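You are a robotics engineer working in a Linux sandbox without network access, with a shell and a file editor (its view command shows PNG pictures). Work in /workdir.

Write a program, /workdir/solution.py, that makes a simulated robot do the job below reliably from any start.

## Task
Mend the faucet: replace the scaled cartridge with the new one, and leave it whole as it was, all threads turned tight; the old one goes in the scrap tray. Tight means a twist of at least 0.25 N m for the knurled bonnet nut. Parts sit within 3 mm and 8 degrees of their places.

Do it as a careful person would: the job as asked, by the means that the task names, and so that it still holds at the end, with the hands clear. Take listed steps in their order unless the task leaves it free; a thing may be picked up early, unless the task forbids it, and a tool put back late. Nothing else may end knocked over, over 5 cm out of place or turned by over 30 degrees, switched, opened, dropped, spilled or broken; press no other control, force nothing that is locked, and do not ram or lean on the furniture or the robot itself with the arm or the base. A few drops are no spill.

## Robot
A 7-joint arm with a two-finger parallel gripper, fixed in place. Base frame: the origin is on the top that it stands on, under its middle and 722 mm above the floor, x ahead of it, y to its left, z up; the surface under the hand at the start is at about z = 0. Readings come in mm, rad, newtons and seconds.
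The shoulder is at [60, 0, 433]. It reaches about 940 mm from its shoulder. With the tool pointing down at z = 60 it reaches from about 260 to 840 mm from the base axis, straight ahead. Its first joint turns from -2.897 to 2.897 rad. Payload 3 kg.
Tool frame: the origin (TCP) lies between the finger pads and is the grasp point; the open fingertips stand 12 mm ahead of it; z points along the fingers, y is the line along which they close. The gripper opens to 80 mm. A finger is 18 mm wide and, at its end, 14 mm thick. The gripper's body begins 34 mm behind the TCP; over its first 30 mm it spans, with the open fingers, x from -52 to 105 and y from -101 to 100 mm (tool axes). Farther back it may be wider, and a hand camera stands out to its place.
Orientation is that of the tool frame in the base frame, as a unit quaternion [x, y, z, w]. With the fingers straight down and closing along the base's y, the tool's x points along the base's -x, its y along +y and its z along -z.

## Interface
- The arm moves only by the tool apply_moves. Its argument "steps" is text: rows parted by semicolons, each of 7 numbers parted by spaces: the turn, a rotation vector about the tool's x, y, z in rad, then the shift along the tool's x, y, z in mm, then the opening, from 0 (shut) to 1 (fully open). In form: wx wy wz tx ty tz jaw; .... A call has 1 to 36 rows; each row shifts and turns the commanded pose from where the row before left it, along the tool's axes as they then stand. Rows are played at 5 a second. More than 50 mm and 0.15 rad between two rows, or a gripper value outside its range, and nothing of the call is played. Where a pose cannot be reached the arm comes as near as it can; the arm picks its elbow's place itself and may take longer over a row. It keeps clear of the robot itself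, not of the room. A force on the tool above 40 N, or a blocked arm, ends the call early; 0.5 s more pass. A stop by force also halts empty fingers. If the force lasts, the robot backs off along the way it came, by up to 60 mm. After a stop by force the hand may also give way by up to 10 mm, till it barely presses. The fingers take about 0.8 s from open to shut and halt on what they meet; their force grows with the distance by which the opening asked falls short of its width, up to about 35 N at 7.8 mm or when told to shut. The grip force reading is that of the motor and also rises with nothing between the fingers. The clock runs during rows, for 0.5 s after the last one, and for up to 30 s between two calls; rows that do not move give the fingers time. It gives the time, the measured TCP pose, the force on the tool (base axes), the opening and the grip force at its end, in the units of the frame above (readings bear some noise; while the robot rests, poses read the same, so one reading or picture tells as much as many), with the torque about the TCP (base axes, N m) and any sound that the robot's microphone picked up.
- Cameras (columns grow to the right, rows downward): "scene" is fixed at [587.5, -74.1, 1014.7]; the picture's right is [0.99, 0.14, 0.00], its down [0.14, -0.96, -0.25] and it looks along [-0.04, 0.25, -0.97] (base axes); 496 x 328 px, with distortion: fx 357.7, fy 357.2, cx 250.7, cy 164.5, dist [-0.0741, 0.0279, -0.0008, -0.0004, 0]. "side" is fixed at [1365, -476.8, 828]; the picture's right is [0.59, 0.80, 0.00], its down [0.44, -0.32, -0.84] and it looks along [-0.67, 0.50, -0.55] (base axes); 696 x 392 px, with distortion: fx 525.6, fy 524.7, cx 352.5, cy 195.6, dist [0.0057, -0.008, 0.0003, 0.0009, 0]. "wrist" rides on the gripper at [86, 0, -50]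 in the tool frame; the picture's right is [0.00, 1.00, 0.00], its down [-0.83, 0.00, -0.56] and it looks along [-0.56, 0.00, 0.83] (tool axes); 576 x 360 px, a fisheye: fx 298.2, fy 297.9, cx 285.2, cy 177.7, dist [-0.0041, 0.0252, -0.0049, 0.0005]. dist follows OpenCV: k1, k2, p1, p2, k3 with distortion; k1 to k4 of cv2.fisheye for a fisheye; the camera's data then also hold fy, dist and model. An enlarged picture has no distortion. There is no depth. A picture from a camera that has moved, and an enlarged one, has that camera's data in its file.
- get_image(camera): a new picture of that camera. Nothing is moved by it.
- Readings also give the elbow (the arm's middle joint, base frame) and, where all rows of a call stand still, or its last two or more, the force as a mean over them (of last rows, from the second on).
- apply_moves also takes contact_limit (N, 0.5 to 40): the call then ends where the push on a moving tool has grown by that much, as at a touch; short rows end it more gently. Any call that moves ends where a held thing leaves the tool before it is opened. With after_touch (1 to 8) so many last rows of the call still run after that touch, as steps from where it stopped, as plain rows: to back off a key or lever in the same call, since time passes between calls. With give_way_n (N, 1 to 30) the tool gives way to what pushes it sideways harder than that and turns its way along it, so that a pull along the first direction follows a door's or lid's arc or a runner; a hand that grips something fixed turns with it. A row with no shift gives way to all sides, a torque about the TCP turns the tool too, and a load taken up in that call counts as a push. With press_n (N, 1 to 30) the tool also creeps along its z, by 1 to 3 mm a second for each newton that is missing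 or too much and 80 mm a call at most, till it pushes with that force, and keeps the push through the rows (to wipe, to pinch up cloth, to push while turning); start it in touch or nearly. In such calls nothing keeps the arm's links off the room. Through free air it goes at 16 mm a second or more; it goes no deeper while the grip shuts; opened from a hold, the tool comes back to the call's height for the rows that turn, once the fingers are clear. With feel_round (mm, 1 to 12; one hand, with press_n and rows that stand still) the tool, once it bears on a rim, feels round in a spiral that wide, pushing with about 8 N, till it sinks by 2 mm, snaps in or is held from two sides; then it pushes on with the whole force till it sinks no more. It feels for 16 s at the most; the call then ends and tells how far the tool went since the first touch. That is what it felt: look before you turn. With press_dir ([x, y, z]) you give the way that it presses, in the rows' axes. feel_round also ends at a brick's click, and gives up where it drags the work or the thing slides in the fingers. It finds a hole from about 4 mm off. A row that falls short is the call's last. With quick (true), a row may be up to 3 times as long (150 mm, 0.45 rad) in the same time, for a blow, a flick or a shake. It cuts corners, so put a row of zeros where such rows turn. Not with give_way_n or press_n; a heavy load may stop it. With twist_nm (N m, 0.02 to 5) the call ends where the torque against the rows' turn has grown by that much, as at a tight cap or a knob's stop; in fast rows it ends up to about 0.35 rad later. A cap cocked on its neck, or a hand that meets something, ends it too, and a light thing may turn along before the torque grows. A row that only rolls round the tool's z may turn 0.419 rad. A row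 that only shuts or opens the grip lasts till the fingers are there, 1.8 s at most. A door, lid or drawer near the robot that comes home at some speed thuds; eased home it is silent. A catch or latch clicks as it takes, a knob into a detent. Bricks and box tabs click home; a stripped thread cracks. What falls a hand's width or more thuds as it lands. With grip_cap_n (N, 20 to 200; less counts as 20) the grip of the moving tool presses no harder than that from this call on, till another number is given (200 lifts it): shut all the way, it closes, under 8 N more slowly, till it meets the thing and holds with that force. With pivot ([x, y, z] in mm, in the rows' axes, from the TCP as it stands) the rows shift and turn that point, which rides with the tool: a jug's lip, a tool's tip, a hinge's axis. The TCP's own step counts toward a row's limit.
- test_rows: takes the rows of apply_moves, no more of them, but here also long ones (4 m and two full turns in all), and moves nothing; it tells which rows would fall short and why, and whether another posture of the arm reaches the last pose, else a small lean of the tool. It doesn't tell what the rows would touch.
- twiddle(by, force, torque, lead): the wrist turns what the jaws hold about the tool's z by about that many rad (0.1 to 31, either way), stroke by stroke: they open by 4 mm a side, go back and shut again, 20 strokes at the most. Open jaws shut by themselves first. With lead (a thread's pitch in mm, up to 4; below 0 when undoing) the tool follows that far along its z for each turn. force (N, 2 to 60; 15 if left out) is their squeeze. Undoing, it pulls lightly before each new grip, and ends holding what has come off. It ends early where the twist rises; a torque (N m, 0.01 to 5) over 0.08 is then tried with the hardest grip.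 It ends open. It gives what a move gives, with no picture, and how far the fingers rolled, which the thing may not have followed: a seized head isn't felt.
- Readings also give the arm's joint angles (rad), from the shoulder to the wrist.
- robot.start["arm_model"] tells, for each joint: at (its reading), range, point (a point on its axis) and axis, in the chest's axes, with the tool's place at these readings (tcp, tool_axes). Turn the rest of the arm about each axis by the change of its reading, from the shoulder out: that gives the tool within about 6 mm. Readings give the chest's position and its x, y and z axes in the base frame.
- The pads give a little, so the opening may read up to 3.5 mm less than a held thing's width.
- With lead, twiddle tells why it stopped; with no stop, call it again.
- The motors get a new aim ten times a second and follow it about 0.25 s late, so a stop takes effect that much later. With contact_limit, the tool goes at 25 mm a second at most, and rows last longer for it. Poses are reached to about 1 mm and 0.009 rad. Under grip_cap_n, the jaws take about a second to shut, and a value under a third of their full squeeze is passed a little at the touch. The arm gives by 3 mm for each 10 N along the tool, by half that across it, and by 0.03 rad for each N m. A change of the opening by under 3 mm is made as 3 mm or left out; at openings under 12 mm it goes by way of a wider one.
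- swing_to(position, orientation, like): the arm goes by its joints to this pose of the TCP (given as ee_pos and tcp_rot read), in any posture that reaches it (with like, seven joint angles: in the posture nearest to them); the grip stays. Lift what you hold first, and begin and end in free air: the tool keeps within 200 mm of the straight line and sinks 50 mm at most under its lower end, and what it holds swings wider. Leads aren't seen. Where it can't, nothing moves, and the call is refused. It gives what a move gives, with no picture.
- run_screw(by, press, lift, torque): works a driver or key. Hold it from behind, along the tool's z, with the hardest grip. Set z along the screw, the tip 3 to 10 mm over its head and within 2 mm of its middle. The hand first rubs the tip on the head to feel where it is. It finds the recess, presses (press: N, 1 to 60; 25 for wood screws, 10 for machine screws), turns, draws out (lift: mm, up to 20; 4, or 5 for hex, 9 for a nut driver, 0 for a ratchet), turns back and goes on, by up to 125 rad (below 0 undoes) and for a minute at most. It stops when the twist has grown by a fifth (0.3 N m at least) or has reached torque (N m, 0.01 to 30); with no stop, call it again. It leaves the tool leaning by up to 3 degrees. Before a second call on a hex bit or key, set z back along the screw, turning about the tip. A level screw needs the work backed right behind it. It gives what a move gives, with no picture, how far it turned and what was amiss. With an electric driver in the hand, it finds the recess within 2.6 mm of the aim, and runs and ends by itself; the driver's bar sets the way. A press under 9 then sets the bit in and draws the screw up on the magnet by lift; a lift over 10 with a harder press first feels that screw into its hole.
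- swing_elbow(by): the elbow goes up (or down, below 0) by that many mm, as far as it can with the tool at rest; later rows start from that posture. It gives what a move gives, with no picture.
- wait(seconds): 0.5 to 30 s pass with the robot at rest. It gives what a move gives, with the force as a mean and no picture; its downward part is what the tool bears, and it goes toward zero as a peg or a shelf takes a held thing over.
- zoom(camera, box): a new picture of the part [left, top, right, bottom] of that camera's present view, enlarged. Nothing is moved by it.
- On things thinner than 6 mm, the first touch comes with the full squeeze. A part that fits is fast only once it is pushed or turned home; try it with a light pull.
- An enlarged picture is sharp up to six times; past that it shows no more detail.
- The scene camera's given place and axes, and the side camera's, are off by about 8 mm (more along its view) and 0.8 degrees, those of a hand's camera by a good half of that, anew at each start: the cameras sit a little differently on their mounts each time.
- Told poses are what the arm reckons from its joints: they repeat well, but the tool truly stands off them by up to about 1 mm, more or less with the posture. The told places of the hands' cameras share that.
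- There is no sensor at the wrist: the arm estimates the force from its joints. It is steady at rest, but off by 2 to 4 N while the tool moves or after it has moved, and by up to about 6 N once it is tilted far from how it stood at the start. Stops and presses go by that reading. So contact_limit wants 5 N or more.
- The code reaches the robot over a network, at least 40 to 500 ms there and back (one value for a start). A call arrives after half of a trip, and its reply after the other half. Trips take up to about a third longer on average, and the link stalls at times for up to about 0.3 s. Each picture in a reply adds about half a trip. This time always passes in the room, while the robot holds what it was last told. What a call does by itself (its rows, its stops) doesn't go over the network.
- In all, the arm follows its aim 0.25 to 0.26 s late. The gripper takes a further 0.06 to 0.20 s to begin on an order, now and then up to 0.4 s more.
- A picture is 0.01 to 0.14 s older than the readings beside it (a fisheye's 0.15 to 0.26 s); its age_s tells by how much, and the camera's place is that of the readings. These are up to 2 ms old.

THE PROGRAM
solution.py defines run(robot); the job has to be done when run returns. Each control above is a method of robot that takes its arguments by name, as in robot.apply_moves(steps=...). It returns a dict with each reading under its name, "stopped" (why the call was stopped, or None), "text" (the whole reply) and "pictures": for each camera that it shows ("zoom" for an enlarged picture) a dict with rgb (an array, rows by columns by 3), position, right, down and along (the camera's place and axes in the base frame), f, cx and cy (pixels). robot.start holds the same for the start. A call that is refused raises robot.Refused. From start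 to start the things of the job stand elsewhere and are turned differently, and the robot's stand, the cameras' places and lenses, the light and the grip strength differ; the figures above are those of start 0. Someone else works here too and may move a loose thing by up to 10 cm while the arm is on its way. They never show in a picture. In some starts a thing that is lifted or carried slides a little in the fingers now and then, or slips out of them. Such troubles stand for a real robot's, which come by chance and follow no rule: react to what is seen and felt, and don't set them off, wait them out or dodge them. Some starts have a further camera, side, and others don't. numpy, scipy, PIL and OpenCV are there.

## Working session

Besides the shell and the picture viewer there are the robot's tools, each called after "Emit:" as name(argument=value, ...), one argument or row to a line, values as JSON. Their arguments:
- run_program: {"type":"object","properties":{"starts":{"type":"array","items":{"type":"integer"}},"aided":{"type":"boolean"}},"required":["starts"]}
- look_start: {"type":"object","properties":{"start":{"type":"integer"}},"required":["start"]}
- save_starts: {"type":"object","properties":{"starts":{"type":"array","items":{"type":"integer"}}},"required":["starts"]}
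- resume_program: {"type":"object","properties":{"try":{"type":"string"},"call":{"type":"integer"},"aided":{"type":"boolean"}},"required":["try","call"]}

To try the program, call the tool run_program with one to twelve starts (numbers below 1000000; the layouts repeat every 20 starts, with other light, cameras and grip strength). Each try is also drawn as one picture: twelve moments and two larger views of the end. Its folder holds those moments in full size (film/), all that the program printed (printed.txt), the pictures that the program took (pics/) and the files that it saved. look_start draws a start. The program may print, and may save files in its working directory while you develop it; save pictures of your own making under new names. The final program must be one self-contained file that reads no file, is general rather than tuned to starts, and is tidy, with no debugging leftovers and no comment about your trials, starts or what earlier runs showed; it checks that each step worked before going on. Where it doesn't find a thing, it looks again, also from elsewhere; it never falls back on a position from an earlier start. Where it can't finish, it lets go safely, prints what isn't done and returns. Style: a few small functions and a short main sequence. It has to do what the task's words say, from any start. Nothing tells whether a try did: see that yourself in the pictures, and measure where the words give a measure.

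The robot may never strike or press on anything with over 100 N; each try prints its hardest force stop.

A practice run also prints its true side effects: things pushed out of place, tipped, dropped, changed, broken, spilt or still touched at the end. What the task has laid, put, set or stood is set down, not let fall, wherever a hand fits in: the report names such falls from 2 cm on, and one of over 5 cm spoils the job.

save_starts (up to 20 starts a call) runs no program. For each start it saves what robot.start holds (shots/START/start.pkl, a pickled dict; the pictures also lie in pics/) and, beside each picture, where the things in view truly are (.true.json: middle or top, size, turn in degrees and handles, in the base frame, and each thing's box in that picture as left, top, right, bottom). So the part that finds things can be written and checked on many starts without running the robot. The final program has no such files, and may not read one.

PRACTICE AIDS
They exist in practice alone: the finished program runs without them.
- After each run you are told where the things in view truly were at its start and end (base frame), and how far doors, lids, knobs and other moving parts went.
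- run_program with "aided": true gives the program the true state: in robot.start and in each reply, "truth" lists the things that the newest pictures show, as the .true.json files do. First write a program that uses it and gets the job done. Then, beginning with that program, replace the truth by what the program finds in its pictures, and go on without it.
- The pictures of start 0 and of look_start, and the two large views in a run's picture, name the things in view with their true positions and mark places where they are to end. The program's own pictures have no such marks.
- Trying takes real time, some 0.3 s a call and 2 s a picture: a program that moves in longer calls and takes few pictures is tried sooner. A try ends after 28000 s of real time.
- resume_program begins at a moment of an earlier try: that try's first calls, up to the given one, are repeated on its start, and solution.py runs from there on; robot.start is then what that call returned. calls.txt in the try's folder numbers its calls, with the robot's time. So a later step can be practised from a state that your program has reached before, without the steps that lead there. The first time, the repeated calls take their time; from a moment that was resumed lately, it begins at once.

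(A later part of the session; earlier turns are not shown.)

```bash
cd /workdir; grep -n -m1 "was stopped" runs/022_start56/log.txt; n=$(grep -n -m1 "was stopped" runs/022_start56/log.txt | cut -d: -f1); sed -n "$((n-9)),$((n+6))p" runs/022_start56/log.txt | cut -c1-200; echo; grep -B12 "does not go on" runs/022_start55/log.txt | sed -e 's/, .press_dir.: \[[^]]*\]//' | cut -c1-230; echo; grep -B11 "does not sit" runs/022_start58/log.txt | cut -c1-150
```

```text
194: 627.5 c232 PRINT Mishap: the arm was stopped on its way.
 592.9 c222 travel [222.6, 406.8, 252.5] h-150 l0 q[1.1, 0.0, 0.1, 2.6, -0.0, 0.5, 0.7] (0.0s)
 592.9 c223 refine lever n5 p2 [263.9, 431.8, 43.2] y35.3 t178.4 q0.76 (0.3s)
 592.9 c223 refine lever n1 p2 [263.9, 431.8, 43.2] y37.2 t178.3 q0.76 (0.1s)
 592.9 c223 take lever None (2.9s)
 606.9 c224 travel [262.6, 431.5, 76.8] h18 l32 q[1.3, 0.6, -0.1, 2.3, -2.0, 0.3, -0.4] (0.2s)
 609.5 c227 refine lever n1 p1 [264.8, 432.0, 43.2] y37.2 t178.3 q0.72 (0.0s)
 614.2 c229   > {'contact_limit': 8} [263.3, 432.2, 36.7] h18 l31 w60.1 F [0.1, -1.1, 1.4] T [0.09, 0.02, 0.25]  []
 616.2 c230 take lever w43.7 hold [1.1, 1.3, 6.1] h30 l-150 hand [263.2, 432.2, 37.0] h17 l32 goal [24.4, 518.3, 56.3] y-60.0 t101.9 (3.7s)
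 627.5 c232   > {} [149.5, 474.7, 81.7] h164 l-6 w43.7 F [-0.7, -0.8, -2.0] T [-0.02, -0.15, -0.17] out of reach []
 627.5 c232 PRINT Mishap: the arm was stopped on its way.
 630.3 c234   > {} [149.1, 475.0, 86.9] h164 l-6 w43.7 F [1.5, -1.8, -1.9] T [-0.07, 0.04, 0.08] out of reach []
 630.3 c234 PRINT Mishap: the arm was stopped on its way.
 633.2 c236   > {} [149.1, 474.6, 93.2] h164 l-6 w43.7 F [2.2, -2.1, -1.5] T [0.2, 0.21, 0.05] out of reach []
 633.2 c236 PRINT Mishap: the arm was stopped on its way.
 636.2 c238   > {} [149.0, 475.0, 99.6] h164 l-6 w43.7 F [-0.1, -1.3, -2.9] T [0.01, 0.06, -0.24] out of reach []
 636.2 c238 PRINT Mishap: the arm was stopped on its way.

 296.3 c129 refine faucet n1 p1 [328.3, 350.5, 0.7] y45.0 t0.0 q0.68 (0.1s)
 299.7 c132 line_up hold [-0.3, -0.7, 45.0] h152 l0 goal [328.5, 349.8, 111.4] h-163 l0 (0.3s)
 302.9 c133   > {'contact_limit': 10} [329.3, 350.5, 120.6] h-163 l-0 w22.7 F [2.7, 0.9, 1.8] T [-0.12, 0.18, 0.41] stopped in row 13: the force on the tool changed by as much as was asked; the commanded pose now lies on the r []
 320.1 c134   > {'press_n': 10, 'feel_round': 3} [328.5, 350.0, 121.0] h-163 l0 w22.7 F [10.4, 0.6, 11.2] T [-0.07, 0.2, 0.12]  []
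 321.4 c135   > {'contact_limit': 6} [328.6, 350.0, 120.9] h-163 l0 w23.0 F [2.3, 0.5, 1.2] T [0.02, 0.21, 0.27] stopped in row 3: the force on the tool changed by as much as was asked; the commanded pose now lies on the ro []
 323.2 c136 travel [328.7, 349.9, 146.4] h-163 l0 q[0.7, 0.3, 0.2, 2.6, -0.2, 0.3, 0.8] (0.1s)
 325.3 c139 refine new cartridge n3 p1 [328.8, 350.9, 101.2] y43.9 t0.3 q0.81 (0.1s)
 325.3 c139 refine faucet n1 p1 [328.3, 350.8, 0.7] y45.0 t0.0 q0.68 (0.1s)
 328.7 c142 line_up hold [-0.5, -0.8, 44.8] h153 l0 goal [328.5, 349.9, 111.2] h-162 l0 (0.3s)
 332.0 c143   > {'contact_limit': 10} [329.4, 350.4, 120.6] h-162 l1 w23.0 F [4.0, 0.8, 0.7] T [-0.03, 0.13, 0.2] stopped in row 14: the force on the tool changed by as much as was asked; the commanded pose now lies on the r []
 349.0 c144   > {'press_n': 10, 'feel_round': 3} [329.4, 350.7, 120.4] h-161 l1 w22.7 F [1.9, -2.5, 10.4] T [-0.07, 0.03, 0.2]  []
 350.2 c145   > {'contact_limit': 6} [329.6, 350.7, 120.3] h-161 l1 w22.7 F [1.0, 0.0, 2.8] T [-0.05, -0.04, 0.18] stopped in row 3: the force on the tool changed by as much as was asked; the commanded pose now lies on the ro []
 350.2 c145 PRINT Mishap: the new cartridge does not go on.

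 306.6 c123 travel [569.0, 235.9, 147.1] h-90 l0 q[0.3, 0.5, 0.1, 2.2, -0.1, 0.4, -1.0] (0.1s)
 307.9 c125 refine new cartridge n3 p1 [567.9, 236.6, 101.7] y-179.5 t0.5 q0.78 (0.1s)
 307.9 c125 refine faucet n1 p1 [568.8, 235.2, 0.2] y-180.0 t0.1 q0.79 (0.1s)
 312.7 c128 line_up hold [-1.4, 0.4, 45.7] h90 l0 goal [570.2, 234.8, 111.6] h-90 l0 (0.3s)
 317.1 c129   > {'contact_limit': 10} [570.2, 234.2, 112.4] h-90 l0 w22.8 F [-2.2, -1.8, 2.8] T [0.06, -0.37, -0.03] stopped in row 17: the force on t
 322.9 c132 travel [569.1, 212.1, 256.6] h-90 l0 q[0.2, 0.3, 0.2, 2.2, -0.1, 0.7, -1.1] (0.0s)
 322.9 c133 refine new cartridge n1 p1 [568.7, 234.9, 66.5] y-177.2 t0.5 q0.84 (0.0s)
 327.1 c134 travel [546.2, 234.6, 256.5] h-180 l0 q[0.4, 0.2, 0.0, 2.3, -0.0, 0.6, 0.5] (0.0s)
 327.1 c135 refine new cartridge n5 p2 [568.7, 235.9, 65.6] y-178.4 t0.4 q0.79 (0.2s)
 327.1 c135 refine new cartridge n12 p2 [568.7, 235.6, 65.6] y84.9 t0.2 q0.79 (0.6s)
 327.1 c135 refine new cartridge n1 p2 [568.8, 235.7, 65.6] y85.3 t0.0 q0.79 (0.0s)
 327.1 c135 PRINT Mishap: the new cartridge does not sit right.
```

```bash
cd /workdir/dev; ls; wc -l src/*; cat build.sh; cat src/1_geometry.py src/2_shapes.py src/3_vision.py
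```

```text
ba0.py
build.sh
core.py
dims.py
e.py
exp.py
he0.npy
hooks.py
lg.sh
lib0.py
lib1.py
m.png
models.py
mont.py
o0.png
o1.png
o2.png
o3.png
o4.png
o5.png
o6.png
o7.png
old
ov.py
ov_scene.png
ov_side.png
ov_wrist.png
shapes.py
src
src_017
sub.py
t.py
u.py
u2.py
util.py
   82 src/1_geometry.py
  113 src/2_shapes.py
  154 src/3_vision.py
  118 src/4_arm.py
  308 src/5_shop.py
  304 src/6_job.py
 1079 total
#!/bin/bash
cd /workdir; cat dev/src/*.py > solution.py
for f in "$@"; do cat dev/$f.py >> solution.py; done
python3 -m py_compile solution.py && wc -l solution.py
"""Replaces the cartridge of a mixer faucet.

Lengths are in mm; poses are 4x4 matrices in the base frame. The faucet and its parts have their own z
along their axis, with the spout, the handle and the lug toward their own -y. Everything is found by
laying its shape on the edges and colours of a picture, and the same shapes keep the hand clear.
"""
from contextlib import suppress
from functools import lru_cache
from itertools import islice, product

import cv2
import numpy as np
from numpy.linalg import inv, norm
from scipy.optimize import least_squares
from scipy.spatial import ConvexHull
from scipy.spatial.transform import Rotation

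UP = np.array([0.0, 0.0, 1.0])
TWELFTHS = np.arange(12) * np.pi / 6


class Trouble(Exception):
    """The job cannot go on."""


class Mishap(Trouble):
    """Something went wrong that another go at the step may put right."""


# ---------------------------------------------------------------- poses

def pose(place=(0, 0, 0), yaw=0.0, turn=(0, 0, 0)):
    """The rotation vector `turn`, then `yaw` about z, then the shift."""
    c, s, T = np.cos(yaw), np.sin(yaw), np.eye(4)
    T[:3, :3] = np.array([[c, -s, 0], [s, c, 0], [0, 0, 1]]) @ cv2.Rodrigues(np.array(turn, float))[0]
    T[:3, 3] = place
    return T


def hand_pose(place, heading, lean=0.0):
    """Fingers down, the camera's side toward `heading`; `lean` tips the fingers that way too."""
    return pose(place, heading, (np.pi, 0, 0)) @ pose(turn=(0, lean, 0))


def raised(T, dz):
    return pose(dz * UP) @ T


def nudged(T, x):
    return T @ pose(x[:3], turn=x[3:])


def carry(T, points):
    return np.asarray(points) @ T[:3, :3].T + T[:3, 3]


def rotvec(T):
    return Rotation.from_matrix(T[:3, :3]).as_rotvec()


def heading_of(T):
    return np.arctan2(T[1, 1], T[0, 1]) + np.pi / 2


def yaw_of(T):
    return np.arctan2(T[1, 0] - T[0, 1], T[0, 0] + T[1, 1])


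def tilt_of(T):
    return np.arccos(np.clip(T[2, 2], -1, 1))


def wrap(angle):
    return (angle + np.pi) % (2 * np.pi) - np.pi


def grid(centre, radius, step):
    """Points on the bench within `radius` of a centre."""
    x, y = np.mgrid[-radius:radius + 1:step, -radius:radius + 1:step].reshape(2, -1)
    return np.c_[x + centre[0], y + centre[1], 0 * x][np.hypot(x, y) <= radius].astype(float)


# ---------------------------------------------------------------- shapes

WOOD, BROWN, BRASS, RED, BLUE, GREY, ANY = range(7)
# log(red / green) and log(green / blue) of each colour, less those of the bench
HUES = np.array([(0, 0), (0.13, 0.04), (0.12, 0.65), (0.6, -0.15), (-0.38, -0.6), (-0.14, -0.24)], np.float32)


class Solid:
    """A convex body: its face planes, and points along its edges with the two faces that meet there."""

    def __init__(self, corners, colour=ANY, spacing=2.5):
        hull = ConvexHull(corners)
        self.corners, self.middle = hull.points, hull.points.mean(0)
        self.planes = np.unique(hull.equations.round(5), axis=0)
        face, corner = np.nonzero(hull.neighbors > np.arange(len(hull.neighbors))[:, None])
        normals = hull.equations[np.c_[face, hull.neighbors[face, corner]], :3]
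        start, end = (hull.points[hull.simplices[face, (corner + k) % 3]] for k in (1, 2))
        bend, length = (normals[:, 0] * normals[:, 1]).sum(1), norm(end - start, axis=1)
        count = np.where(bend < 0.9999, np.round(length / spacing + 0.4), 0).astype(int)
        edge = np.repeat(np.arange(len(count)), count)
        share = np.concatenate([(np.arange(n) + 0.5) / max(n, 1) for n in count])
        self.points = start[edge] + share[:, None] * (end - start)[edge]
        self.tangents, self.normals = ((end - start) / length[:, None])[edge], normals[edge]
        self.sharp, self.colours = bend[edge] < 0.6, np.full(len(edge), colour)
        self.inner = self.points + 0.25 * (self.middle - self.points)

    def hides(self, points, eye):
        here, there = (p @ self.planes[:, :3].T + self.planes[:, 3] + 0.02 for p in (points, eye))
        crossing = here / np.where(here == there, 1e-9, here - there)
        enter = np.where(here > there, crossing, 0).max(1)
        return np.maximum(enter, 0) < np.where(here > there, 1, np.where(here > 0, 0, crossing)).min(1)


class Shape:
    """Solids that make one rigid thing; the first is its bulk. A hollow one is hard and opaque only at its walls."""

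    def __init__(self, *solids, walls=None):
        self.solids, self.middle = walls or solids, solids[0].middle
        for key in ("corners", "points", "tangents", "normals", "sharp", "colours", "inner"):
            setattr(self, key, np.concatenate([getattr(solid, key) for solid in solids]))
        self.radius = norm(self.corners - self.middle, axis=1).max()
        cloud = np.r_[self.corners, self.points]
        self.cloud = cloud[np.unique(cloud // 6, axis=0, return_index=True)[1]]

    def outline(self, eye):
        """Indices of the edge points that show as a contour or a sharp edge from `eye`."""
        facing = np.einsum("nkd,nd->nk", self.normals, eye - self.points) > 0
        drawn = np.flatnonzero((facing[:, 0] != facing[:, 1]) | (facing[:, 0] & self.sharp))
        return drawn[~self.hides(self.points[drawn], eye)]

    def hides(self, points, eye):
        return np.any([solid.hides(points, eye) for solid in self.solids], axis=0)

    def gap(self, points):
        """How far each point is outside the shape, at least."""
        return np.min([(points @ s.planes[:, :3].T + s.planes[:, 3]).max(-1) for s in self.solids], axis=0)


def box(x, y, z, *look):
    return Solid(list(product(x, y, z)), *look)


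def lathe(profile, *look, sides=36, at=(0, 0)):
    """A turned body from (radius, height) pairs."""
    angles = (np.arange(sides) + 0.5) * 2 * np.pi / sides
    return Solid([(at[0] + r * np.cos(a), at[1] + r * np.sin(a), z) for r, z in profile for a in angles], *look)


def disc(radius, z, at=(0, 0), colour=ANY):
    """A round mark or mouth on a face."""
    return lathe([(radius, z - 0.05), (radius, z + 0.05)], colour, sides=12 if radius < 5 else 32, at=at)


def clearance(one, here, other, there):
    """The gap between two shapes at their poses, at least."""
    T = inv(there) @ here
    rough = other.gap(carry(T, one.middle)) - one.radius
    return rough if rough > 30 else min(other.gap(carry(T, one.cloud)).min(), one.gap(carry(inv(T), other.cloud)).min())


def cartridge(colour):
    return Shape(lathe([(17.25, 0.3), (17.25, 32.2)], colour), lathe([(11.9, 32.2), (11.9, 44.4), (10.7, 45.6)], colour),
                 box((-4.5, 4.5), (-4.5, 4.5), (45.6, 63.6), GREY, 1.5), box((-3, 3), (-20, -17), (19, 32), RED, 1.5))


@lru_cache
def fingers(opening):
    return Shape(*[Solid([(x * half, side * (opening / 2 + y), z) for x in (-1, 1) for half, thick, z
                          in ((9, 14, 12), (9, 16, -8), (10.5, 27, -33)) for y in (0, thick)], ANY, 4) for side in (-1, 1)])


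NUT = Shape(lathe([(27, 0), (27, 19)], BRASS, sides=12), disc(12.6, 19), disc(20.9, 0))
LEVER = Shape(lathe([(21.8, 0), (21.8, 25.5), (21.1, 27), (19.3, 27.7)]),
              Solid([(x, y, z - dz) for x in (-8.6, 8.6) for y, z in ((-19, 26), (-85.5, 35)) for dz in (0, 8)], GREY),
              disc(2.75, 27.8, (-5, -6), RED), disc(2.75, 27.8, (5, -6), BLUE))
FAUCET = Shape(box((-84, 84), (-114, 54), (0, 13), GREY, 5), lathe([(29.8, 13), (29.8, 18)]),
               lathe([(25.9, 18), (25.9, 82)]), box((-14.2, 14.2), (-102.6, -22), (45, 60.3)),
               lathe([(20.7, 82), (20.7, 94)], BRASS), disc(17.9, 94),
               *[disc(4, 14.5, at) for at in product((-70, 70), (-100, 40))])
CARTRIDGE_SEAT, NUT_SEAT, LEVER_SEAT = 65.7, 83.0, 111.0    # heights on the faucet
WHOLE = Shape(*FAUCET.solids, lathe([(26.6, NUT_SEAT), (26.6, NUT_SEAT + 19)], BRASS),
              *[Solid(solid.corners + LEVER_SEAT * UP, solid.colours[0]) for solid in LEVER.solids])
TRAY = Shape(Solid([(x * (56 + r * np.cos(a)), y * (41 + r * np.sin(a)), z) for x, y in product((-1, 1), repeat=2)
                    for a in TWELFTHS[:4] for r, z in ((6.5, 0), (8, 28))], RED, 4),
             walls=[box((-59, 59), (-44, 44), (0, 4))] + [box((-60, 60), (44 * s, 47 * s), (1, 28)) for s in (-1, 1)]
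             + [box((59 * s, 62 * s), (-45, 45), (1, 28)) for s in (-1, 1)])
LEAFLET = Shape(Solid([(x, y, z) for x in (-210, 210) for y, z in ((-96, 0), (40, 265), (96, 0))], GREY, 10))
CARTON = Shape(box((-40, 40), (-30, 30), (0, 50), BLUE, 5))
STAND = Shape(box((-150, 150), (-145, 190), (0, 100), ANY, 10))
HAND = Shape(box((-28, 28), (-101, 101), (-100, -34), ANY, 6), box((60, 105), (-17, 17), (-80, -36), ANY, 6),
             box((-52, 70), (-18, 18), (-100, -55), ANY, 6), lathe([(58, -100), (58, -260)], ANY, 12, sides=12))


# ---------------------------------------------------------------- pictures

def hues(rgb):
    log = np.log(cv2.GaussianBlur(rgb.astype(np.float32), (0, 0), 0.8) + 6)
    return log[..., :2] - log[..., 1:]


def bench_hue(rgb):
    """The hue of the wood in this camera's colours."""
    hue = hues(rgb).reshape(-1, 2)
    middle = np.array([0.16, 0.32])
    for width in (0.14, 0.08, 0.06):
        middle = np.median(np.vstack([hue[norm(hue - middle, axis=1) < width], middle]), axis=0)
    return middle


def sample(image, pixels):
    """The image at the nearest pixels."""
    u, v = (np.clip(pixels[..., k] + 0.5, 0, image.shape[1 - k] - 1).astype(int) for k in (0, 1))
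    return image[v, u]


class Picture:
    """A camera picture with the means to project points of the base frame into it."""

    def __init__(self, data, bench, mount=np.eye(4)):
        self.data, self.told, self.screens = data, np.eye(4), []
        self.told[:3] = np.column_stack([data[key] for key in ("right", "down", "along", "position")])
        self.pose = self.told @ mount
        self.tone = np.sqrt(data["rgb"].astype(np.float32) + 8)
        self.colours = norm((hues(data["rgb"]) - bench)[..., None, :] - HUES, axis=-1).argmin(-1)

    def project(self, points, camera=None):
        d, camera = self.data, self.pose if camera is None else camera
        local = (points - camera[:3, 3]) @ camera[:3, :3]
        flat = local[..., :2] / np.maximum(local[..., 2:], 1e-3)
        if "model" in d:
            r = np.hypot(flat[..., :1], flat[..., 1:]) + 1e-9
            if d["model"] == "fisheye":
                flat = flat * np.arctan(r) * np.polyval([*d["dist"][::-1], 1], np.arctan(r) ** 2) / r
            else:
                flat = flat * np.polyval([d["dist"][1], d["dist"][0], 1], np.minimum(r, 1.1) ** 2)
        return flat * (d["f"], d.get("fy", d["f"])) + (d["cx"], d["cy"])

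    def shows(self, pixels, margin=3):
        return ((pixels >= margin) & (pixels < np.array(self.tone.shape[1::-1]) - margin)).all(-1)

    def scale(self, point):
        """Pixels for each millimetre at a point."""
        return self.data["f"] / norm(point - self.pose[:3, 3])

    def hidden(self, points, screens):
        hidden = ~self.shows(self.project(points))
        for shape, T in screens:
            hidden[~hidden] = shape.hides(carry(inv(T), points[~hidden]), carry(inv(T), self.pose[:3, 3]))
        return hidden

    def outline(self, shape, T, screens=()):
        """A shape's outline: indices of its points in sight, their pixels, the normals there, the share in sight."""
        drawn = shape.outline(carry(inv(T), self.pose[:3, 3]))
        seen = drawn if screens is None else drawn[~self.hidden(carry(T, shape.points[drawn]), screens)]
        pixels = self.project(carry(T, shape.points[seen]))
        along = self.project(carry(T, shape.points[seen] + 0.1 * shape.tangents[seen])) - pixels
        normals = along[:, ::-1] * (1, -1) / (norm(along, axis=1, keepdims=True) + 1e-9)
        return seen, pixels, normals, len(seen) / max(len(drawn), 1)

    def coloured(self, shape, T, seen, shifts=0):
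        """The share of the outline that has the shape's own colours just inside it."""
        seen = seen[shape.colours[seen] != ANY]
        right = sample(self.colours, self.project(carry(T, shape.inner[seen]) + shifts)) == shape.colours[seen]
        return (right.sum(-1) + 0.5) / (len(seen) + 1)

    def nearest_edges(self, pixels, normals, reach):
        """How far along each normal (px) there is an edge within `reach`, and how clear it is (0 to 1)."""
        step = max(reach / 8, 0.5)
        across, along = np.arange(-10, 11) * step, np.arange(-2, 3) * max(step, 1.2)
        spots = (pixels[:, None, None] + across[:, None, None] * normals[:, None, None]
                 + along[:, None] * (normals[:, ::-1] * (1, -1))[:, None, None])
        tone = cv2.remap(self.tone, spots.reshape(len(pixels), -1, 2).astype(np.float32), None, cv2.INTER_LINEAR,
                         borderMode=cv2.BORDER_REPLICATE).reshape(*spots.shape[:3], 3).mean(2)
        jump = norm(tone[:, 2:] - tone[:, :-2], axis=2) / min(step, 1.5)
        before, here, after = jump[:, :-2], jump[:, 1:-1], jump[:, 2:]
        clear = np.where((here >= before) & (here >= after), here ** 2 / (here ** 2 + 0.6 ** 2), 0)
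        best = np.arange(len(pixels)), np.argmax(clear * np.exp(-(across[2:-2] / (8 * step)) ** 2), axis=1)
        shift = 0.5 * (after - before)[best] / np.maximum((2 * here - before - after)[best], 1e-6)
        return across[2:-2][best[1]] + step * np.clip(shift, -0.5, 0.5), clear[best]

    def edge_maps(self, zoom):
        """For eight directions of its normal, how clear an edge lies by each pixel of the picture shrunk by `zoom`."""
        tone = cv2.GaussianBlur(cv2.resize(self.tone, None, fx=zoom, fy=zoom, interpolation=cv2.INTER_AREA), (0, 0), 0.6)
        slope = cv2.Sobel(tone, -1, 1, 0) / 4 + 1j * cv2.Sobel(tone, -1, 0, 1) / 4
        twice = (slope ** 2).sum(2)
        clear = np.abs(twice) / (np.abs(twice) + 1.0)
        maps = [clear * np.cos(np.angle(twice) / 2 - k * np.pi / 8) ** 12 for k in range(8)]
        return np.dstack([cv2.blur(cv2.dilate(m.astype(np.float32), np.ones((3, 3))), (2, 2)) for m in maps])


def fit(shape, start, views, spread, reach, fine):
    """The pose within about `spread` of `start` (in its own axes) that lays a shape on the edges in some views
    (picture, screens), and how well they bear it out (0 to 1)."""
    x, steps, prior = np.zeros(6), np.array([0.1] * 3 + [0.002] * 3), 1 / np.square(spread)
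    fine = max(fine, 0.8 / max(picture.scale(start[:3, 3]) for picture, _ in views))
    for reach in [*np.geomspace(max(reach, 2 * fine), 1.3 * fine, 5), 1.3 * fine]:
        T, slopes, misses, clears, looks = nudged(start, x), [], [], [], []
        for picture, screens in views:
            seen, pixels, normals, share = picture.outline(shape, T, screens)
            if len(seen) < 15:
                return start, 0.0
            scale = picture.scale(T[:3, 3])
            miss, clear = picture.nearest_edges(pixels, normals, reach * scale)
            moved = np.array([picture.project(carry(nudged(start, x + d), shape.points[seen])) for d in np.diag(steps)])
            slopes.append(((moved - pixels) * normals).sum(2).T / steps / scale)
            misses.append(miss / scale)
            clears.append(clear)
            looks.append(min(1, share / 0.5) * min(1, 0.1 + picture.coloured(shape, T, seen) / 0.7))
        J, miss, clear, change = np.concatenate(slopes), np.concatenate(misses), np.concatenate(clears), np.zeros(6)
        for _ in range(5):
            w = clear / (1 + ((miss - J @ change) / (0.35 * reach)) ** 2) ** 2 / (0.5 + reach / 2) ** 2
            change = np.linalg.solve((J.T * w) @ J + np.diag(prior), (J.T * w) @ miss - prior * x)
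        x = x + change
    borne = [look * np.mean(clear * np.exp(-((miss - J @ change) / fine) ** 2))
             for look, clear, miss, J in zip(looks, clears, misses, slopes)]
    return nudged(start, x), (np.mean(borne) + min(borne)) / 2


def search(shape, attitudes, places, picture, step, count=8):
    """The poses, from attitudes set on places, whose outlines the picture shows best."""
    middles, found = places + shape.middle[2] * UP, []
    pixels, colour = picture.project(middles), shape.colours[shape.colours != ANY][0]
    size = int(shape.radius * np.median([picture.scale(m) for m in middles[::50]]) / 2) + 1
    likely = sample(cv2.blur(np.float32(picture.colours == colour), (size, size)), pixels) > 0.2
    places = places[likely & picture.shows(pixels, -size)]
    tiles = np.unique((places - middles.min(0) * (1, 1, 0)) // 300, axis=0, return_inverse=True)[1].ravel()
    for tile in (places[tiles == k] for k in np.unique(tiles)):
        centre = tile.mean(0)
        zoom = min(1, 2 / step / picture.scale(centre))
        maps, shifts = picture.edge_maps(zoom), (tile - centre)[:, None]
        for T in (pose(centre) @ attitude for attitude in attitudes):
            seen, _, normals, _ = picture.outline(shape, T, None)
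            few = slice(None, None, len(seen) // 60 + 1)
            looks = picture.coloured(shape, T, seen[::len(seen) // 25 + 1], shifts)
            near = np.flatnonzero(looks > 0.7 * looks.max())
            pixels = picture.project(carry(T, shape.points[seen[few]]) + shifts[near])
            ways = np.round(np.arctan2(normals[few, 1], normals[few, 0]) * 8 / np.pi).astype(int) % 8
            u, v = (np.clip((pixels[..., k] + 0.5) * zoom, 0, maps.shape[1 - k] - 1).astype(int) for k in (0, 1))
            score = (maps[v, u, ways] * picture.shows(pixels)).mean(1) * np.minimum(1, 0.3 + looks[near])
            found.append((score.max(), pose(shifts[near[score.argmax()], 0]) @ T))
    best = []
    for _, T in sorted(found, key=lambda entry: -entry[0]):
        if len(best) < count and all(norm(carry(T, shape.cloud) - carry(B, shape.cloud), axis=1).max() > 4 * step for B in best):
            best.append(T)
    return best
```

```bash
cd /workdir/dev; cat src/4_arm.py src/5_shop.py
```

```text
# ---------------------------------------------------------------- the arm

STILL = [0.0] * 6
WRIST = (0, 0, -207)                        # in the tool's axes


def between(start, goal, step, roll=None):
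    """Poses along the straight line, no more than a row apart; `roll` is the turn about the vertical."""
    roll = wrap(heading_of(goal) - heading_of(start)) if roll is None else roll
    rest, shift = rotvec(inv(pose(yaw=roll) @ start) @ goal), (goal - start)[:3, 3]
    count = int(max(norm(shift) / step, (abs(roll) + norm(rest)) / 0.14)) + 1
    return [pose(start[:3, 3] + s * shift, s * roll, rotvec(start)) @ pose(turn=s * rest)
            for s in np.linspace(0, 1, count + 1)]


class Arm:
    """Moves the tool to absolute poses and keeps the newest readings."""

    def __init__(self, robot):
        self.robot, self.opening, self.sounds = robot, 80.0, ""
        self.model = {key: np.array(value, float) for key, value in robot.start["arm_model"].items()}
        self.chest = np.array(robot.start["chest position"])
        self.shoulder = self.chest + self.model["point"][0]
        self.read(robot.start)
        self.aim = self.tool

    def read(self, reply):
        self.reply, self.joints = reply, np.array(reply["joint angles"])
        self.sounds += "".join(line for line in reply["text"].splitlines() if line.startswith("heard"))
        self.tool = pose(reply["ee_pos"], turn=Rotation.from_quat(reply["tcp_rot"]).as_rotvec())

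    def azimuth(self, T):
        return np.arctan2(*(T[:2, 3] - self.shoulder[:2])[::-1])

    def winding(self, T):
        """About how far the last joint is from the middle of its range at a tool pose."""
        return wrap(self.azimuth(T) + np.pi - heading_of(T) - self.model["range"][6].mean())

    def solve(self, T, margin=0.12):
        """Elbow-up joint angles for a tool pose, or None if it is out of comfortable reach."""
        m, (low, high) = self.model, self.model["range"].T
        q = np.array([self.azimuth(T), 0.5, 0, 2.0, 0, 0.6, m["range"][6].mean() + self.winding(T)])
        ease = np.array([1, 1, 0.4, 1, 1, 1, 1])
        for _ in range(20):
            turns = Rotation.from_rotvec(m["axis"] * (q - m["at"])[:, None]).as_matrix()
            R, t, axes, points = np.eye(3), self.chest, [], []
            for turn, axis, point in zip(turns, m["axis"], m["point"]):
                axes.append(R @ axis)
                points.append(R @ point + t)
                R, t = R @ turn, t + R @ (point - turn @ point)
            tcp = R @ m["tcp"] + t
            error = np.r_[(T[:3, 3] - tcp) / 300, rotvec(T[:3, :3] @ m["tool_axes"] @ R.T)]
            if np.abs(error).max() < 0.003:
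                return q if abs(q[2]) < 0.9 else None
            J = np.c_[np.cross(axes, tcp - points) / 300, axes].T * ease
            step = ease * (J.T @ np.linalg.solve(J @ J.T + 0.002 * np.eye(6), error))
            q = np.clip(q + step / max(1, np.abs(step).max() / 0.5), low + margin, high - margin)
        return None

    def forearm(self, T):
        """Points in the wrist and the forearm at a tool pose, as low as they may lie."""
        wrist = carry(T, WRIST)
        inward = np.cross(T[:3, 2], np.cross(self.shoulder - wrist, T[:3, 2]))
        wrist = wrist + 88 * inward / norm(inward)
        return np.linspace(wrist, self.shoulder + 150 * UP, 9)[:4]

    def way(self, goal, step):
        """Poses from the aim to a goal, bowing out round the shoulder and rolling as the last joint allows."""
        roll, q = wrap(heading_of(goal) - heading_of(self.aim)), self.solve(goal)
        if q is not None:
            needed = wrap(self.azimuth(goal) - self.azimuth(self.aim)) - (q[6] - self.joints[6])
            roll = needed + wrap(roll - needed)
        way = between(self.aim, goal, step, roll)
        outs = [(carry(T, WRIST) - self.shoulder) * (1, 1, 0) for T in way]
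        least = min(norm(outs[0]), norm(outs[-1]), 400)
        return [pose(out * max(0, least / norm(out) - 1)) @ T for out, T in zip(outs, way)]

    def follow(self, way, still=0, **options):
        """Plays the rows that lead along a way; returns why they were stopped, if they were."""
        rows = [[*rotvec(d), *d[:3, 3]] for d in (inv(a) @ b for a, b in zip(way, way[1:]))] + [STILL] * still
        self.aim = way[-1]
        for first in range(0, len(rows), 36):
            steps = ";".join(" ".join(f"{v:.5f}" for v in (*row, self.opening / 80)) for row in rows[first:first + 36])
            self.read(self.robot.apply_moves(steps=steps, **options))
            if self.reply["stopped"] or "out of reach" in self.reply["text"]:
                self.aim = self.tool
                return self.reply["stopped"] or "out of reach"
        return None

    def swing(self, goal):
        """Goes to a pose by the joints, into an untwisted posture; returns whether it did."""
        try:
            self.read(self.robot.swing_to(position=goal[:3, 3].tolist(), like=self.solve(goal).tolist(),
                                          orientation=Rotation.from_matrix(goal[:3, :3]).as_quat().tolist()))
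        except self.robot.Refused:
            return False
        self.aim = self.tool if self.reply["stopped"] else goal
        return not self.reply["stopped"]

    def raise_elbow(self):
        """Swings the elbow back up once it has strayed to one side."""
        out, elbow = carry(self.tool, WRIST) - self.shoulder, self.reply["elbow"] - self.shoulder
        if abs(np.cross(out, elbow)[2]) > 70 * norm(out[:2]):
            self.read(self.robot.swing_elbow(by=200))

    def settle(self):
        """Takes out what the servo left of the way to the aim."""
        for _ in range(2):
            error = inv(self.tool) @ self.aim
            if norm(error[:3, 3]) > 0.4 or norm(rotvec(error)) > 0.006:
                self.follow(between(self.tool, self.aim, 35), still=1)

    def grip(self, opening):
        self.opening = opening
        self.follow([self.aim], still=2)
        return self.reply["width"]


# ---------------------------------------------------------------- the bench and the things on it

MARGIN = 15                                 # kept from everything on the way
ALOFT = 345                                 # above this the hand may swing freely
HOVER = 40                                  # above a grip, where the hand takes its last look
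SIGHT = np.array([-0.44, 0.0, 0.9])         # the camera's best line of sight, past the fingers (tool axes)
SURE = 0.4                                  # a fit that is borne out this well is believed
UPRIGHT, UPSIDE_DOWN, ON_SIDE = (0, 0, 0), (0, np.pi, 0), (0, np.pi / 2, 0)


def grounded(shape, T, place):
    """A shape turned as by T, its middle over a place and its lowest point on it."""
    return pose(place - carry(T, shape.middle) * (1, 1, 0) - carry(T, shape.corners)[:, 2].min() * UP) @ T


class Thing:
    """A shape, how it may rest and be gripped (height on its axis, width), and where it was last seen."""

    def __init__(self, name, shape, step, rests=(UPRIGHT,), grips=(), slack=0.0, fine=0.6):
        self.name, self.shape, self.step, self.grips, self.slack, self.fine = name, shape, step, grips, slack, fine
        yaws = np.linspace(0, 2 * np.pi, int(2.5 * shape.radius / step) + 6, endpoint=False)
        self.attitudes = [grounded(shape, pose(yaw=yaw, turn=rest), np.zeros(3)) for rest in rests for yaw in yaws]
        self.pose, self.known = np.eye(4), False

    def at(self, T):
        self.pose, self.known = T, True

    def middle(self):
        return carry(self.pose, self.shape.middle)


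class Shop:
    """Knows what stands where, looks for things, and moves the hand between them."""

    def __init__(self, robot):
        self.robot, self.arm = robot, Arm(robot)
        self.bench = {camera: bench_hue(data["rgb"]) for camera, data in robot.start["pictures"].items()}
        self.wrist = Picture(robot.start["pictures"]["wrist"], self.bench["wrist"])
        self.lens, self.mount = inv(self.arm.tool) @ self.wrist.told, np.eye(4)
        self.faucet, self.stand = Thing("faucet", FAUCET, 9), Thing("robot's stand", STAND, 99, slack=10)
        self.leaflet = Thing("leaflet", LEAFLET, 15, slack=12, fine=3)
        self.carton = Thing("carton", CARTON, 6, slack=8, fine=2)
        self.tray = Thing("scrap tray", TRAY, 6, slack=2, fine=1.5)
        self.lever = Thing("lever", LEVER, 3.5, (UPRIGHT, UPSIDE_DOWN, ON_SIDE, (0, -np.pi / 2, 0)), [(9, 44)])
        self.nut = Thing("bonnet nut", NUT, 3, (UPRIGHT, UPSIDE_DOWN, ON_SIDE), [(9.5, 52)])
        self.old, self.new = (Thing(name, cartridge(colour), 3, (UPRIGHT, ON_SIDE), [(40, 23.5), (18, 34.5)])
                              for name, colour in (("scaled cartridge", BROWN), ("new cartridge", BLUE)))
        self.things = [self.stand, self.leaflet, self.carton, self.tray, self.faucet, self.lever, self.nut, self.old, self.new]
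        self.stand.at(np.eye(4))
        self.overviews, self.held, self.hold, self.width = [], None, np.eye(4), 0.0

    def others(self, *but):
        return [thing for thing in self.things if thing.known and thing not in (*but, self.held)]

    # moving

    def room(self, T, opening, *but, loaded=False):
        """The least gap between the hand at T (and what it holds) and the bench or the known things."""
        bodies = [(HAND, T), (fingers(opening), T)] + [(self.held.shape, T @ inv(self.hold)) for _ in range(loaded)]
        gaps = [carry(at, shape.corners)[:, 2].min() for shape, at in bodies]
        for thing in self.others(*but) if min(gaps) > 0 else ():
            gaps.append(thing.shape.gap(carry(inv(thing.pose), self.arm.forearm(T))).min() - 70)
            gaps += [clearance(*body, thing.shape, thing.pose) - thing.slack for body in bodies]
        return min(gaps)

    def follow(self, way, **options):
        """Follows a way and checks the grip after it; returns why it was stopped, if it was."""
        stopped = self.arm.follow(way, **options)
        if self.held and (abs(self.arm.reply["width"] - self.width) > 4 or "left the tool" in (stopped or "")):
            raise Mishap(f"the {self.held.name} slipped in the fingers")
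        return stopped

    def move(self, goal, step=20, **options):
        return self.follow(between(self.arm.aim, goal, step), **options)

    def travel(self, goal):
        """Goes to a pose by the lowest way that keeps clear."""
        if not self.held and min(self.arm.aim[2, 3], goal[2, 3]) > ALOFT and self.arm.swing(goal):
            return
        way, loaded = self.arm.way(goal, 25), bool(self.held)
        opening = self.width if loaded else self.arm.opening
        needed = np.array([next((z for z in np.arange(T[2, 3], 450, 8)
                                 if self.room(raised(T, z - T[2, 3]), opening, loaded=loaded) > MARGIN), T[2, 3]) for T in way])
        lifted = np.where(needed > [T[2, 3] for T in way], needed, 0)
        needed = np.max([needed, np.r_[0, lifted[:-1]], np.r_[lifted[1:], 0]], axis=0)
        heights = np.minimum(np.maximum.accumulate(needed), np.maximum.accumulate(needed[::-1])[::-1])
        stops = [way[0]] + [raised(T, z - T[2, 3]) for T, z in zip(way, heights)] + [goal]
        steps = [T for a, b in zip(stops, stops[1:]) if not np.allclose(a, b) for T in between(a, b, 30)[1:]]
        if self.follow([way[0]] + steps, still=1) or norm((self.arm.tool - goal)[:3, 3]) > 6:
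            self.arm.aim = self.arm.tool
            raise Mishap("the arm was stopped on its way")
        self.arm.raise_elbow()

    # looking

    def snap(self, point=None, size=0):
        """A picture from the hand: its whole view, or what lies within `size` of a point, enlarged."""
        if point is None:
            data = self.robot.get_image(camera="wrist")["pictures"]["wrist"]
        else:
            camera, extent = self.arm.tool @ self.lens @ self.mount, np.array(self.wrist.tone.shape[1::-1])
            half = np.clip(self.wrist.data["f"] * size / norm(point - camera[:3, 3]), extent[0] / 12, extent[1] / 2)
            middle = np.clip(self.wrist.project(point, camera), half, extent - half)
            window = np.r_[middle - half, middle + half].astype(int).tolist()
            data = self.robot.zoom(camera="wrist", box=window)["pictures"]["zoom"]
        picture = Picture(data, self.bench["wrist"], self.mount)
        picture.screens = [(fingers(round(self.arm.reply["width"])), self.arm.tool)]
        if self.held:
            picture.screens.append((self.held.shape, self.arm.tool @ inv(self.hold)))
        return picture

    def look(self, point, distance, windings=(), size=None, lean=0.0, at=None):
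        """Takes a picture of a point from a distance, with the last joint near one of `windings` or left as it is."""
        self.arm.opening, windings, views = 80.0, windings or [self.arm.winding(self.arm.aim)], []
        for heading, tip, back in product(TWELFTHS, (0, -0.2, 0.2, -0.45, 0.45), (0, 40, 90, 160)):
            T = hand_pose(np.zeros(3), heading, lean + tip)
            T[:3, 3] = point - T[:3, :3] @ (self.lens[:3, 3] + (distance + back) * SIGHT)
            winding = self.arm.winding(T)
            views.append((np.abs(np.subtract(windings, winding)).min() + 0.02 * winding ** 4 + 2 * abs(tip) + back / 80, T))
        for _, T in sorted(views, key=lambda view: view[0]):
            eye = carry(T, self.lens[:3, 3])
            blocked = any(thing.shape.hides(carry(inv(thing.pose), [point]), carry(inv(thing.pose), eye))[0]
                          and thing.shape.gap(carry(inv(thing.pose), point)) > 3 for thing in self.others(at))
            if not blocked and self.arm.solve(T, 0.22) is not None and self.room(T, 80) > MARGIN:
                with suppress(Mishap):
                    self.travel(T)
                return self.snap(point if size else None, size)
        return None

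    def refine(self, thing, starts, pictures, spread=(8, 8, 8, 0.2, 0.2, 0.3), reach=None):
        """The best fit of a thing from several starts, in those pictures that have it in sight."""
        fits = [(thing.pose, 0.0)]
        behind = [(other.shape, other.pose) for other in self.others(thing)]
        for start in starts:
            views = [(p, behind + [s for s in p.screens if s[0] is not thing.shape]) for p in pictures]
            views = [(p, screens) for p, screens in views if p.outline(thing.shape, start, screens)[3] > 0.25]
            if views:
                T, quality = fit(thing.shape, start, views, spread, reach or 1.5 * thing.step, thing.fine)
                fits.append((T, quality * (1 if len(views) >= min(2, len(pictures)) else 0.8)))
        return max(fits, key=lambda entry: entry[1])

    def spot(self, thing, pictures, centre, radius):
        """Searches pictures for a thing that rests within a radius of a centre."""
        places = grid(centre, radius, thing.step)
        if self.faucet.known and thing.grips:
            places[FAUCET.gap(carry(inv(self.faucet.pose), places + 5 * UP)) < 0, 2] = 13
        starts = [T for picture in pictures for T in search(thing.shape, thing.attitudes, places, picture, thing.step)]
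        return self.refine(thing, starts, pictures, *([] if thing.grips else [(15, 15, 3, 0.01, 0.01, 0.15)]))

    def locate(self, thing):
        """Finds a thing anew, from near where it was and then from farther off; returns two pictures of it."""
        centre, size = thing.middle(), thing.shape.radius + 25
        looks = [(centre, 140 + 1.5 * size, (), size)] if thing.known else []
        looks += [(centre * (1, 1, 0), 330, turn, 150) for turn in ([0], [2.1], [-2.1])]
        looks += [(place, 330, (), 150) for place in grid(centre, 400, 200)[[3, 2, 1, 5, 9, 10, 11, 7]]]
        for point, distance, turn, radius in looks:
            first = self.look(point, distance, turn, radius, at=thing)
            if first is None:
                continue
            T, quality = self.refine(thing, [thing.pose], [first])
            if quality < 0.65:
                thing.known = False
                T, quality = max((T, quality), self.spot(thing, [first], point, radius), key=lambda entry: entry[1])
            if quality > 0.7 * SURE:
                thing.at(T)
                pictures = [first] if radius == size else []
                while len(pictures) < 2:
                    aside = [self.arm.winding(self.arm.aim) + side * len(pictures) for side in (-1.6, 1.6)]
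                    pictures.append(self.look(thing.middle(), 140 + 1.5 * size, aside, size, at=thing))
                pictures = [picture for picture in pictures if picture]
                ray = (T - first.pose)[:3, 3] / norm((T - first.pose)[:3, 3])
                T, _ = self.refine(thing, [pose(depth * ray) @ T for depth in (0, -7, 7, -15, 15)], pictures)
                spins = TWELFTHS if thing in (self.old, self.new) else TWELFTHS[:1]
                T, quality = self.refine(thing, [T @ pose(yaw=spin) for spin in spins], pictures, reach=3)
                if tilt_of(T) < 0.15:
                    level, borne = self.refine(thing, [pose(T[:3, 3], yaw_of(T))], pictures, (3, 3, 3, 0.002, 0.002, 0.1), 3)
                    T = level if borne > 0.9 * quality else T
                thing.pose, thing.known = (T, True) if quality > SURE else (pose(centre - thing.shape.middle), False)
                if thing.known:
                    return pictures
        raise Mishap(f"the {thing.name} is nowhere to be seen")

    def confirm(self, thing):
        """Checks from where the hand is that a thing still stands as it was found."""
        picture = self.snap(thing.middle(), thing.shape.radius + 15)
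        T, quality = self.refine(thing, [thing.pose], [picture], (1, 1, 0.3, 0.005, 0.005, 0.02), 5)
        thing.pose, thing.known = T, quality > 0.7 * SURE
        if not thing.known:
            raise Mishap(f"the {thing.name} has been moved")

    # gripping

    def effort(self, T):
        return 0.5 * np.arccos(-T[2, 2].clip(-1, 1)) ** 2 + 0.02 * self.arm.winding(T) ** 4

    def access(self, T, opening, *but):
        """The least gap while the hand comes down to T; below 0 where it cannot."""
        gap = self.room(T, opening, *but)
        if gap < 1 or self.arm.solve(T) is None or self.arm.solve(raised(T, 2 * HOVER)) is None:
            return -1
        return min(gap, self.room(raised(T, HOVER / 2), opening, *but), self.room(raised(T, HOVER), opening, *but))

    def holds(self, part):
        """The ways to grip a part where it lies, easiest first: (effort, the hand in the part's frame, width, opening)."""
        level = np.arctan2(part.pose[2, 1], part.pose[2, 0]) if 0.5 < tilt_of(part.pose) < 2.6 else 0
        ways = [(hand_pose(height * UP, level + spin, pitch), width, rank)
                for rank, (height, width) in enumerate(part.grips) for spin in TWELFTHS for pitch in np.radians(np.arange(-170, 181, 10))]
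        ways = [(self.effort(part.pose @ G) + abs((part.pose @ G)[2, 1]) + 0.1 * rank, G, width) for G, width, rank in ways
                if (part.pose @ G)[2, 2] < -0.45 and abs((part.pose @ G)[2, 1]) < 0.4]
        for effort, G, width in sorted(ways, key=lambda way: way[0]):
            for back, spare in product((6, 3, 9, 0) if G[2, 2] < -0.85 else (0, 3, 6, 9), (16, 7)):
                hold, opening = G @ pose(-back * UP), int(width + spare)
                if min(clearance(shape, hold, part.shape, np.eye(4)) for shape in (HAND, fingers(int(width) + 4))) > 0.7:
                    gap = self.access(part.pose @ hold, opening, part)
                    if gap > 1:
                        yield effort + 0.2 * (spare < 10) + 0.02 * max(0, 12 - gap), hold, width, opening
                        break

    def plan(self, part, hold, goals):
        """The easiest of the goals that the hand can bring a part to with a hold: (effort, pose) or None."""
        ways = sorted(((effort + self.effort(T @ hold), T) for effort, T in goals(hold)), key=lambda way: way[0])
        width = round(max(w for _, w in part.grips)) + 8
        return next(((effort, T) for effort, T in ways if self.access(T @ hold, width, part) > 1), None)

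    def take(self, part, goals):
        """Grips a part so that it can be brought to one of the goals; returns that goal, or None if there is no way."""
        best = (np.inf, None, None, None, None)
        for effort, hold, width, opening in self.holds(part):
            if effort > best[0] + 0.3:
                break
            way = self.plan(part, hold, goals)
            if way and effort + way[0] < best[0]:
                best = (effort + way[0], way[1], hold, width, opening)
        _, goal, hold, width, opening = best
        if goal is None:
            return None
        self.travel(raised(part.pose @ hold, HOVER))
        self.arm.settle()
        self.confirm(part)
        self.arm.opening, grip = opening, part.pose @ hold
        self.move(raised(grip, HOVER - 4), still=2)
        if self.move(grip, 5, contact_limit=8) and self.arm.tool[2, 3] > grip[2, 3] + 3:
            raise Mishap(f"the hand met something on its way to the {part.name}")
        self.width = self.arm.grip(0)
        if abs(self.width - width) > 3.5:
            self.arm.grip(opening)
            raise Mishap(f"the grip on the {part.name} failed")
        self.held, self.hold = part, inv(part.pose) @ self.arm.tool
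        return goal

    def resting(self, part, spots):
        """Goals that set a part on one of the spots (effort, place), as upright as the hand allows."""
        def goals(hold):
            pitch = np.arctan2(hold[2, 0], -hold[2, 2])
            leans = np.sign(pitch) * np.linspace(min(abs(pitch), 1.05), 0, 1 + int(min(abs(pitch), 1.05) / 0.1))
            for (effort, place), heading, lean in product(spots, TWELFTHS, leans):
                T = grounded(part.shape, hand_pose(np.zeros(3), heading, lean) @ inv(hold), place)
                yield effort + 3 * tilt_of(T), T
        return goals

    def parking(self, part):
        """Goals on the nearest stretches of bare bench."""
        spots = []
        for place in grid(self.faucet.pose[:3, 3], 360, 30):
            gap = min(thing.shape.gap(carry(inv(thing.pose), place + 10 * UP)) - 3 * thing.slack for thing in self.others(part))
            if gap > part.shape.radius + 25:
                around = grid(place, 90, 15)
                bare = np.any([(sample(p.colours, p.project(around)) == WOOD) & p.shows(p.project(around)) for p in self.overviews], 0)
                stretch = abs(norm((place - self.arm.shoulder)[:2]) - 480)
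                spots.append((norm((place - part.middle())[:2]) / 200 + (stretch / 180) ** 2 + 8 * (1 - bare.mean()), place))
        spots = sorted(spots, key=lambda spot: spot[0])[:4]
        return self.resting(part, [(effort - spots[0][0], place) for effort, place in spots])

    def lift(self):
        """Draws the held part straight up, clear of what it sat on."""
        if self.move(raised(self.arm.aim, 18), 2.5):
            raise Mishap(f"the {self.held.name} does not come free")

    def let_go(self):
        part, self.held = self.held, None
        part.at(self.arm.tool @ inv(self.hold))
        self.arm.grip(min(80, round(self.width) + 14))
        self.move(raised(self.arm.aim, HOVER), 10)

    def set_down(self, goal, depth=10):
        """Carries the held part to a goal and lowers it till it stands."""
        self.travel(raised(goal @ self.hold, MARGIN + 5))
        if not self.move(raised(goal @ self.hold, -depth), 2.5, contact_limit=6):
            raise Mishap(f"the {self.held.name} met nothing to stand on")
        self.let_go()

    def empty_hand(self):
        """After a mishap: sets down what the fingers still hold, or notes where they lost it."""
        part = self.held
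        if part:
            self.width, part.pose = self.arm.grip(0), self.arm.tool @ inv(self.hold)
            way = None
            if self.width > 4:
                self.hold = inv(raised(part.pose, -20)) @ self.arm.tool
                way = self.plan(part, self.hold, self.parking(part))
            if way:
                self.set_down(way[1], 35)
            else:
                self.held, part.known = None, False
                self.arm.grip(round(self.width) + 14)
                self.move(raised(self.arm.aim, 2 * HOVER))
```

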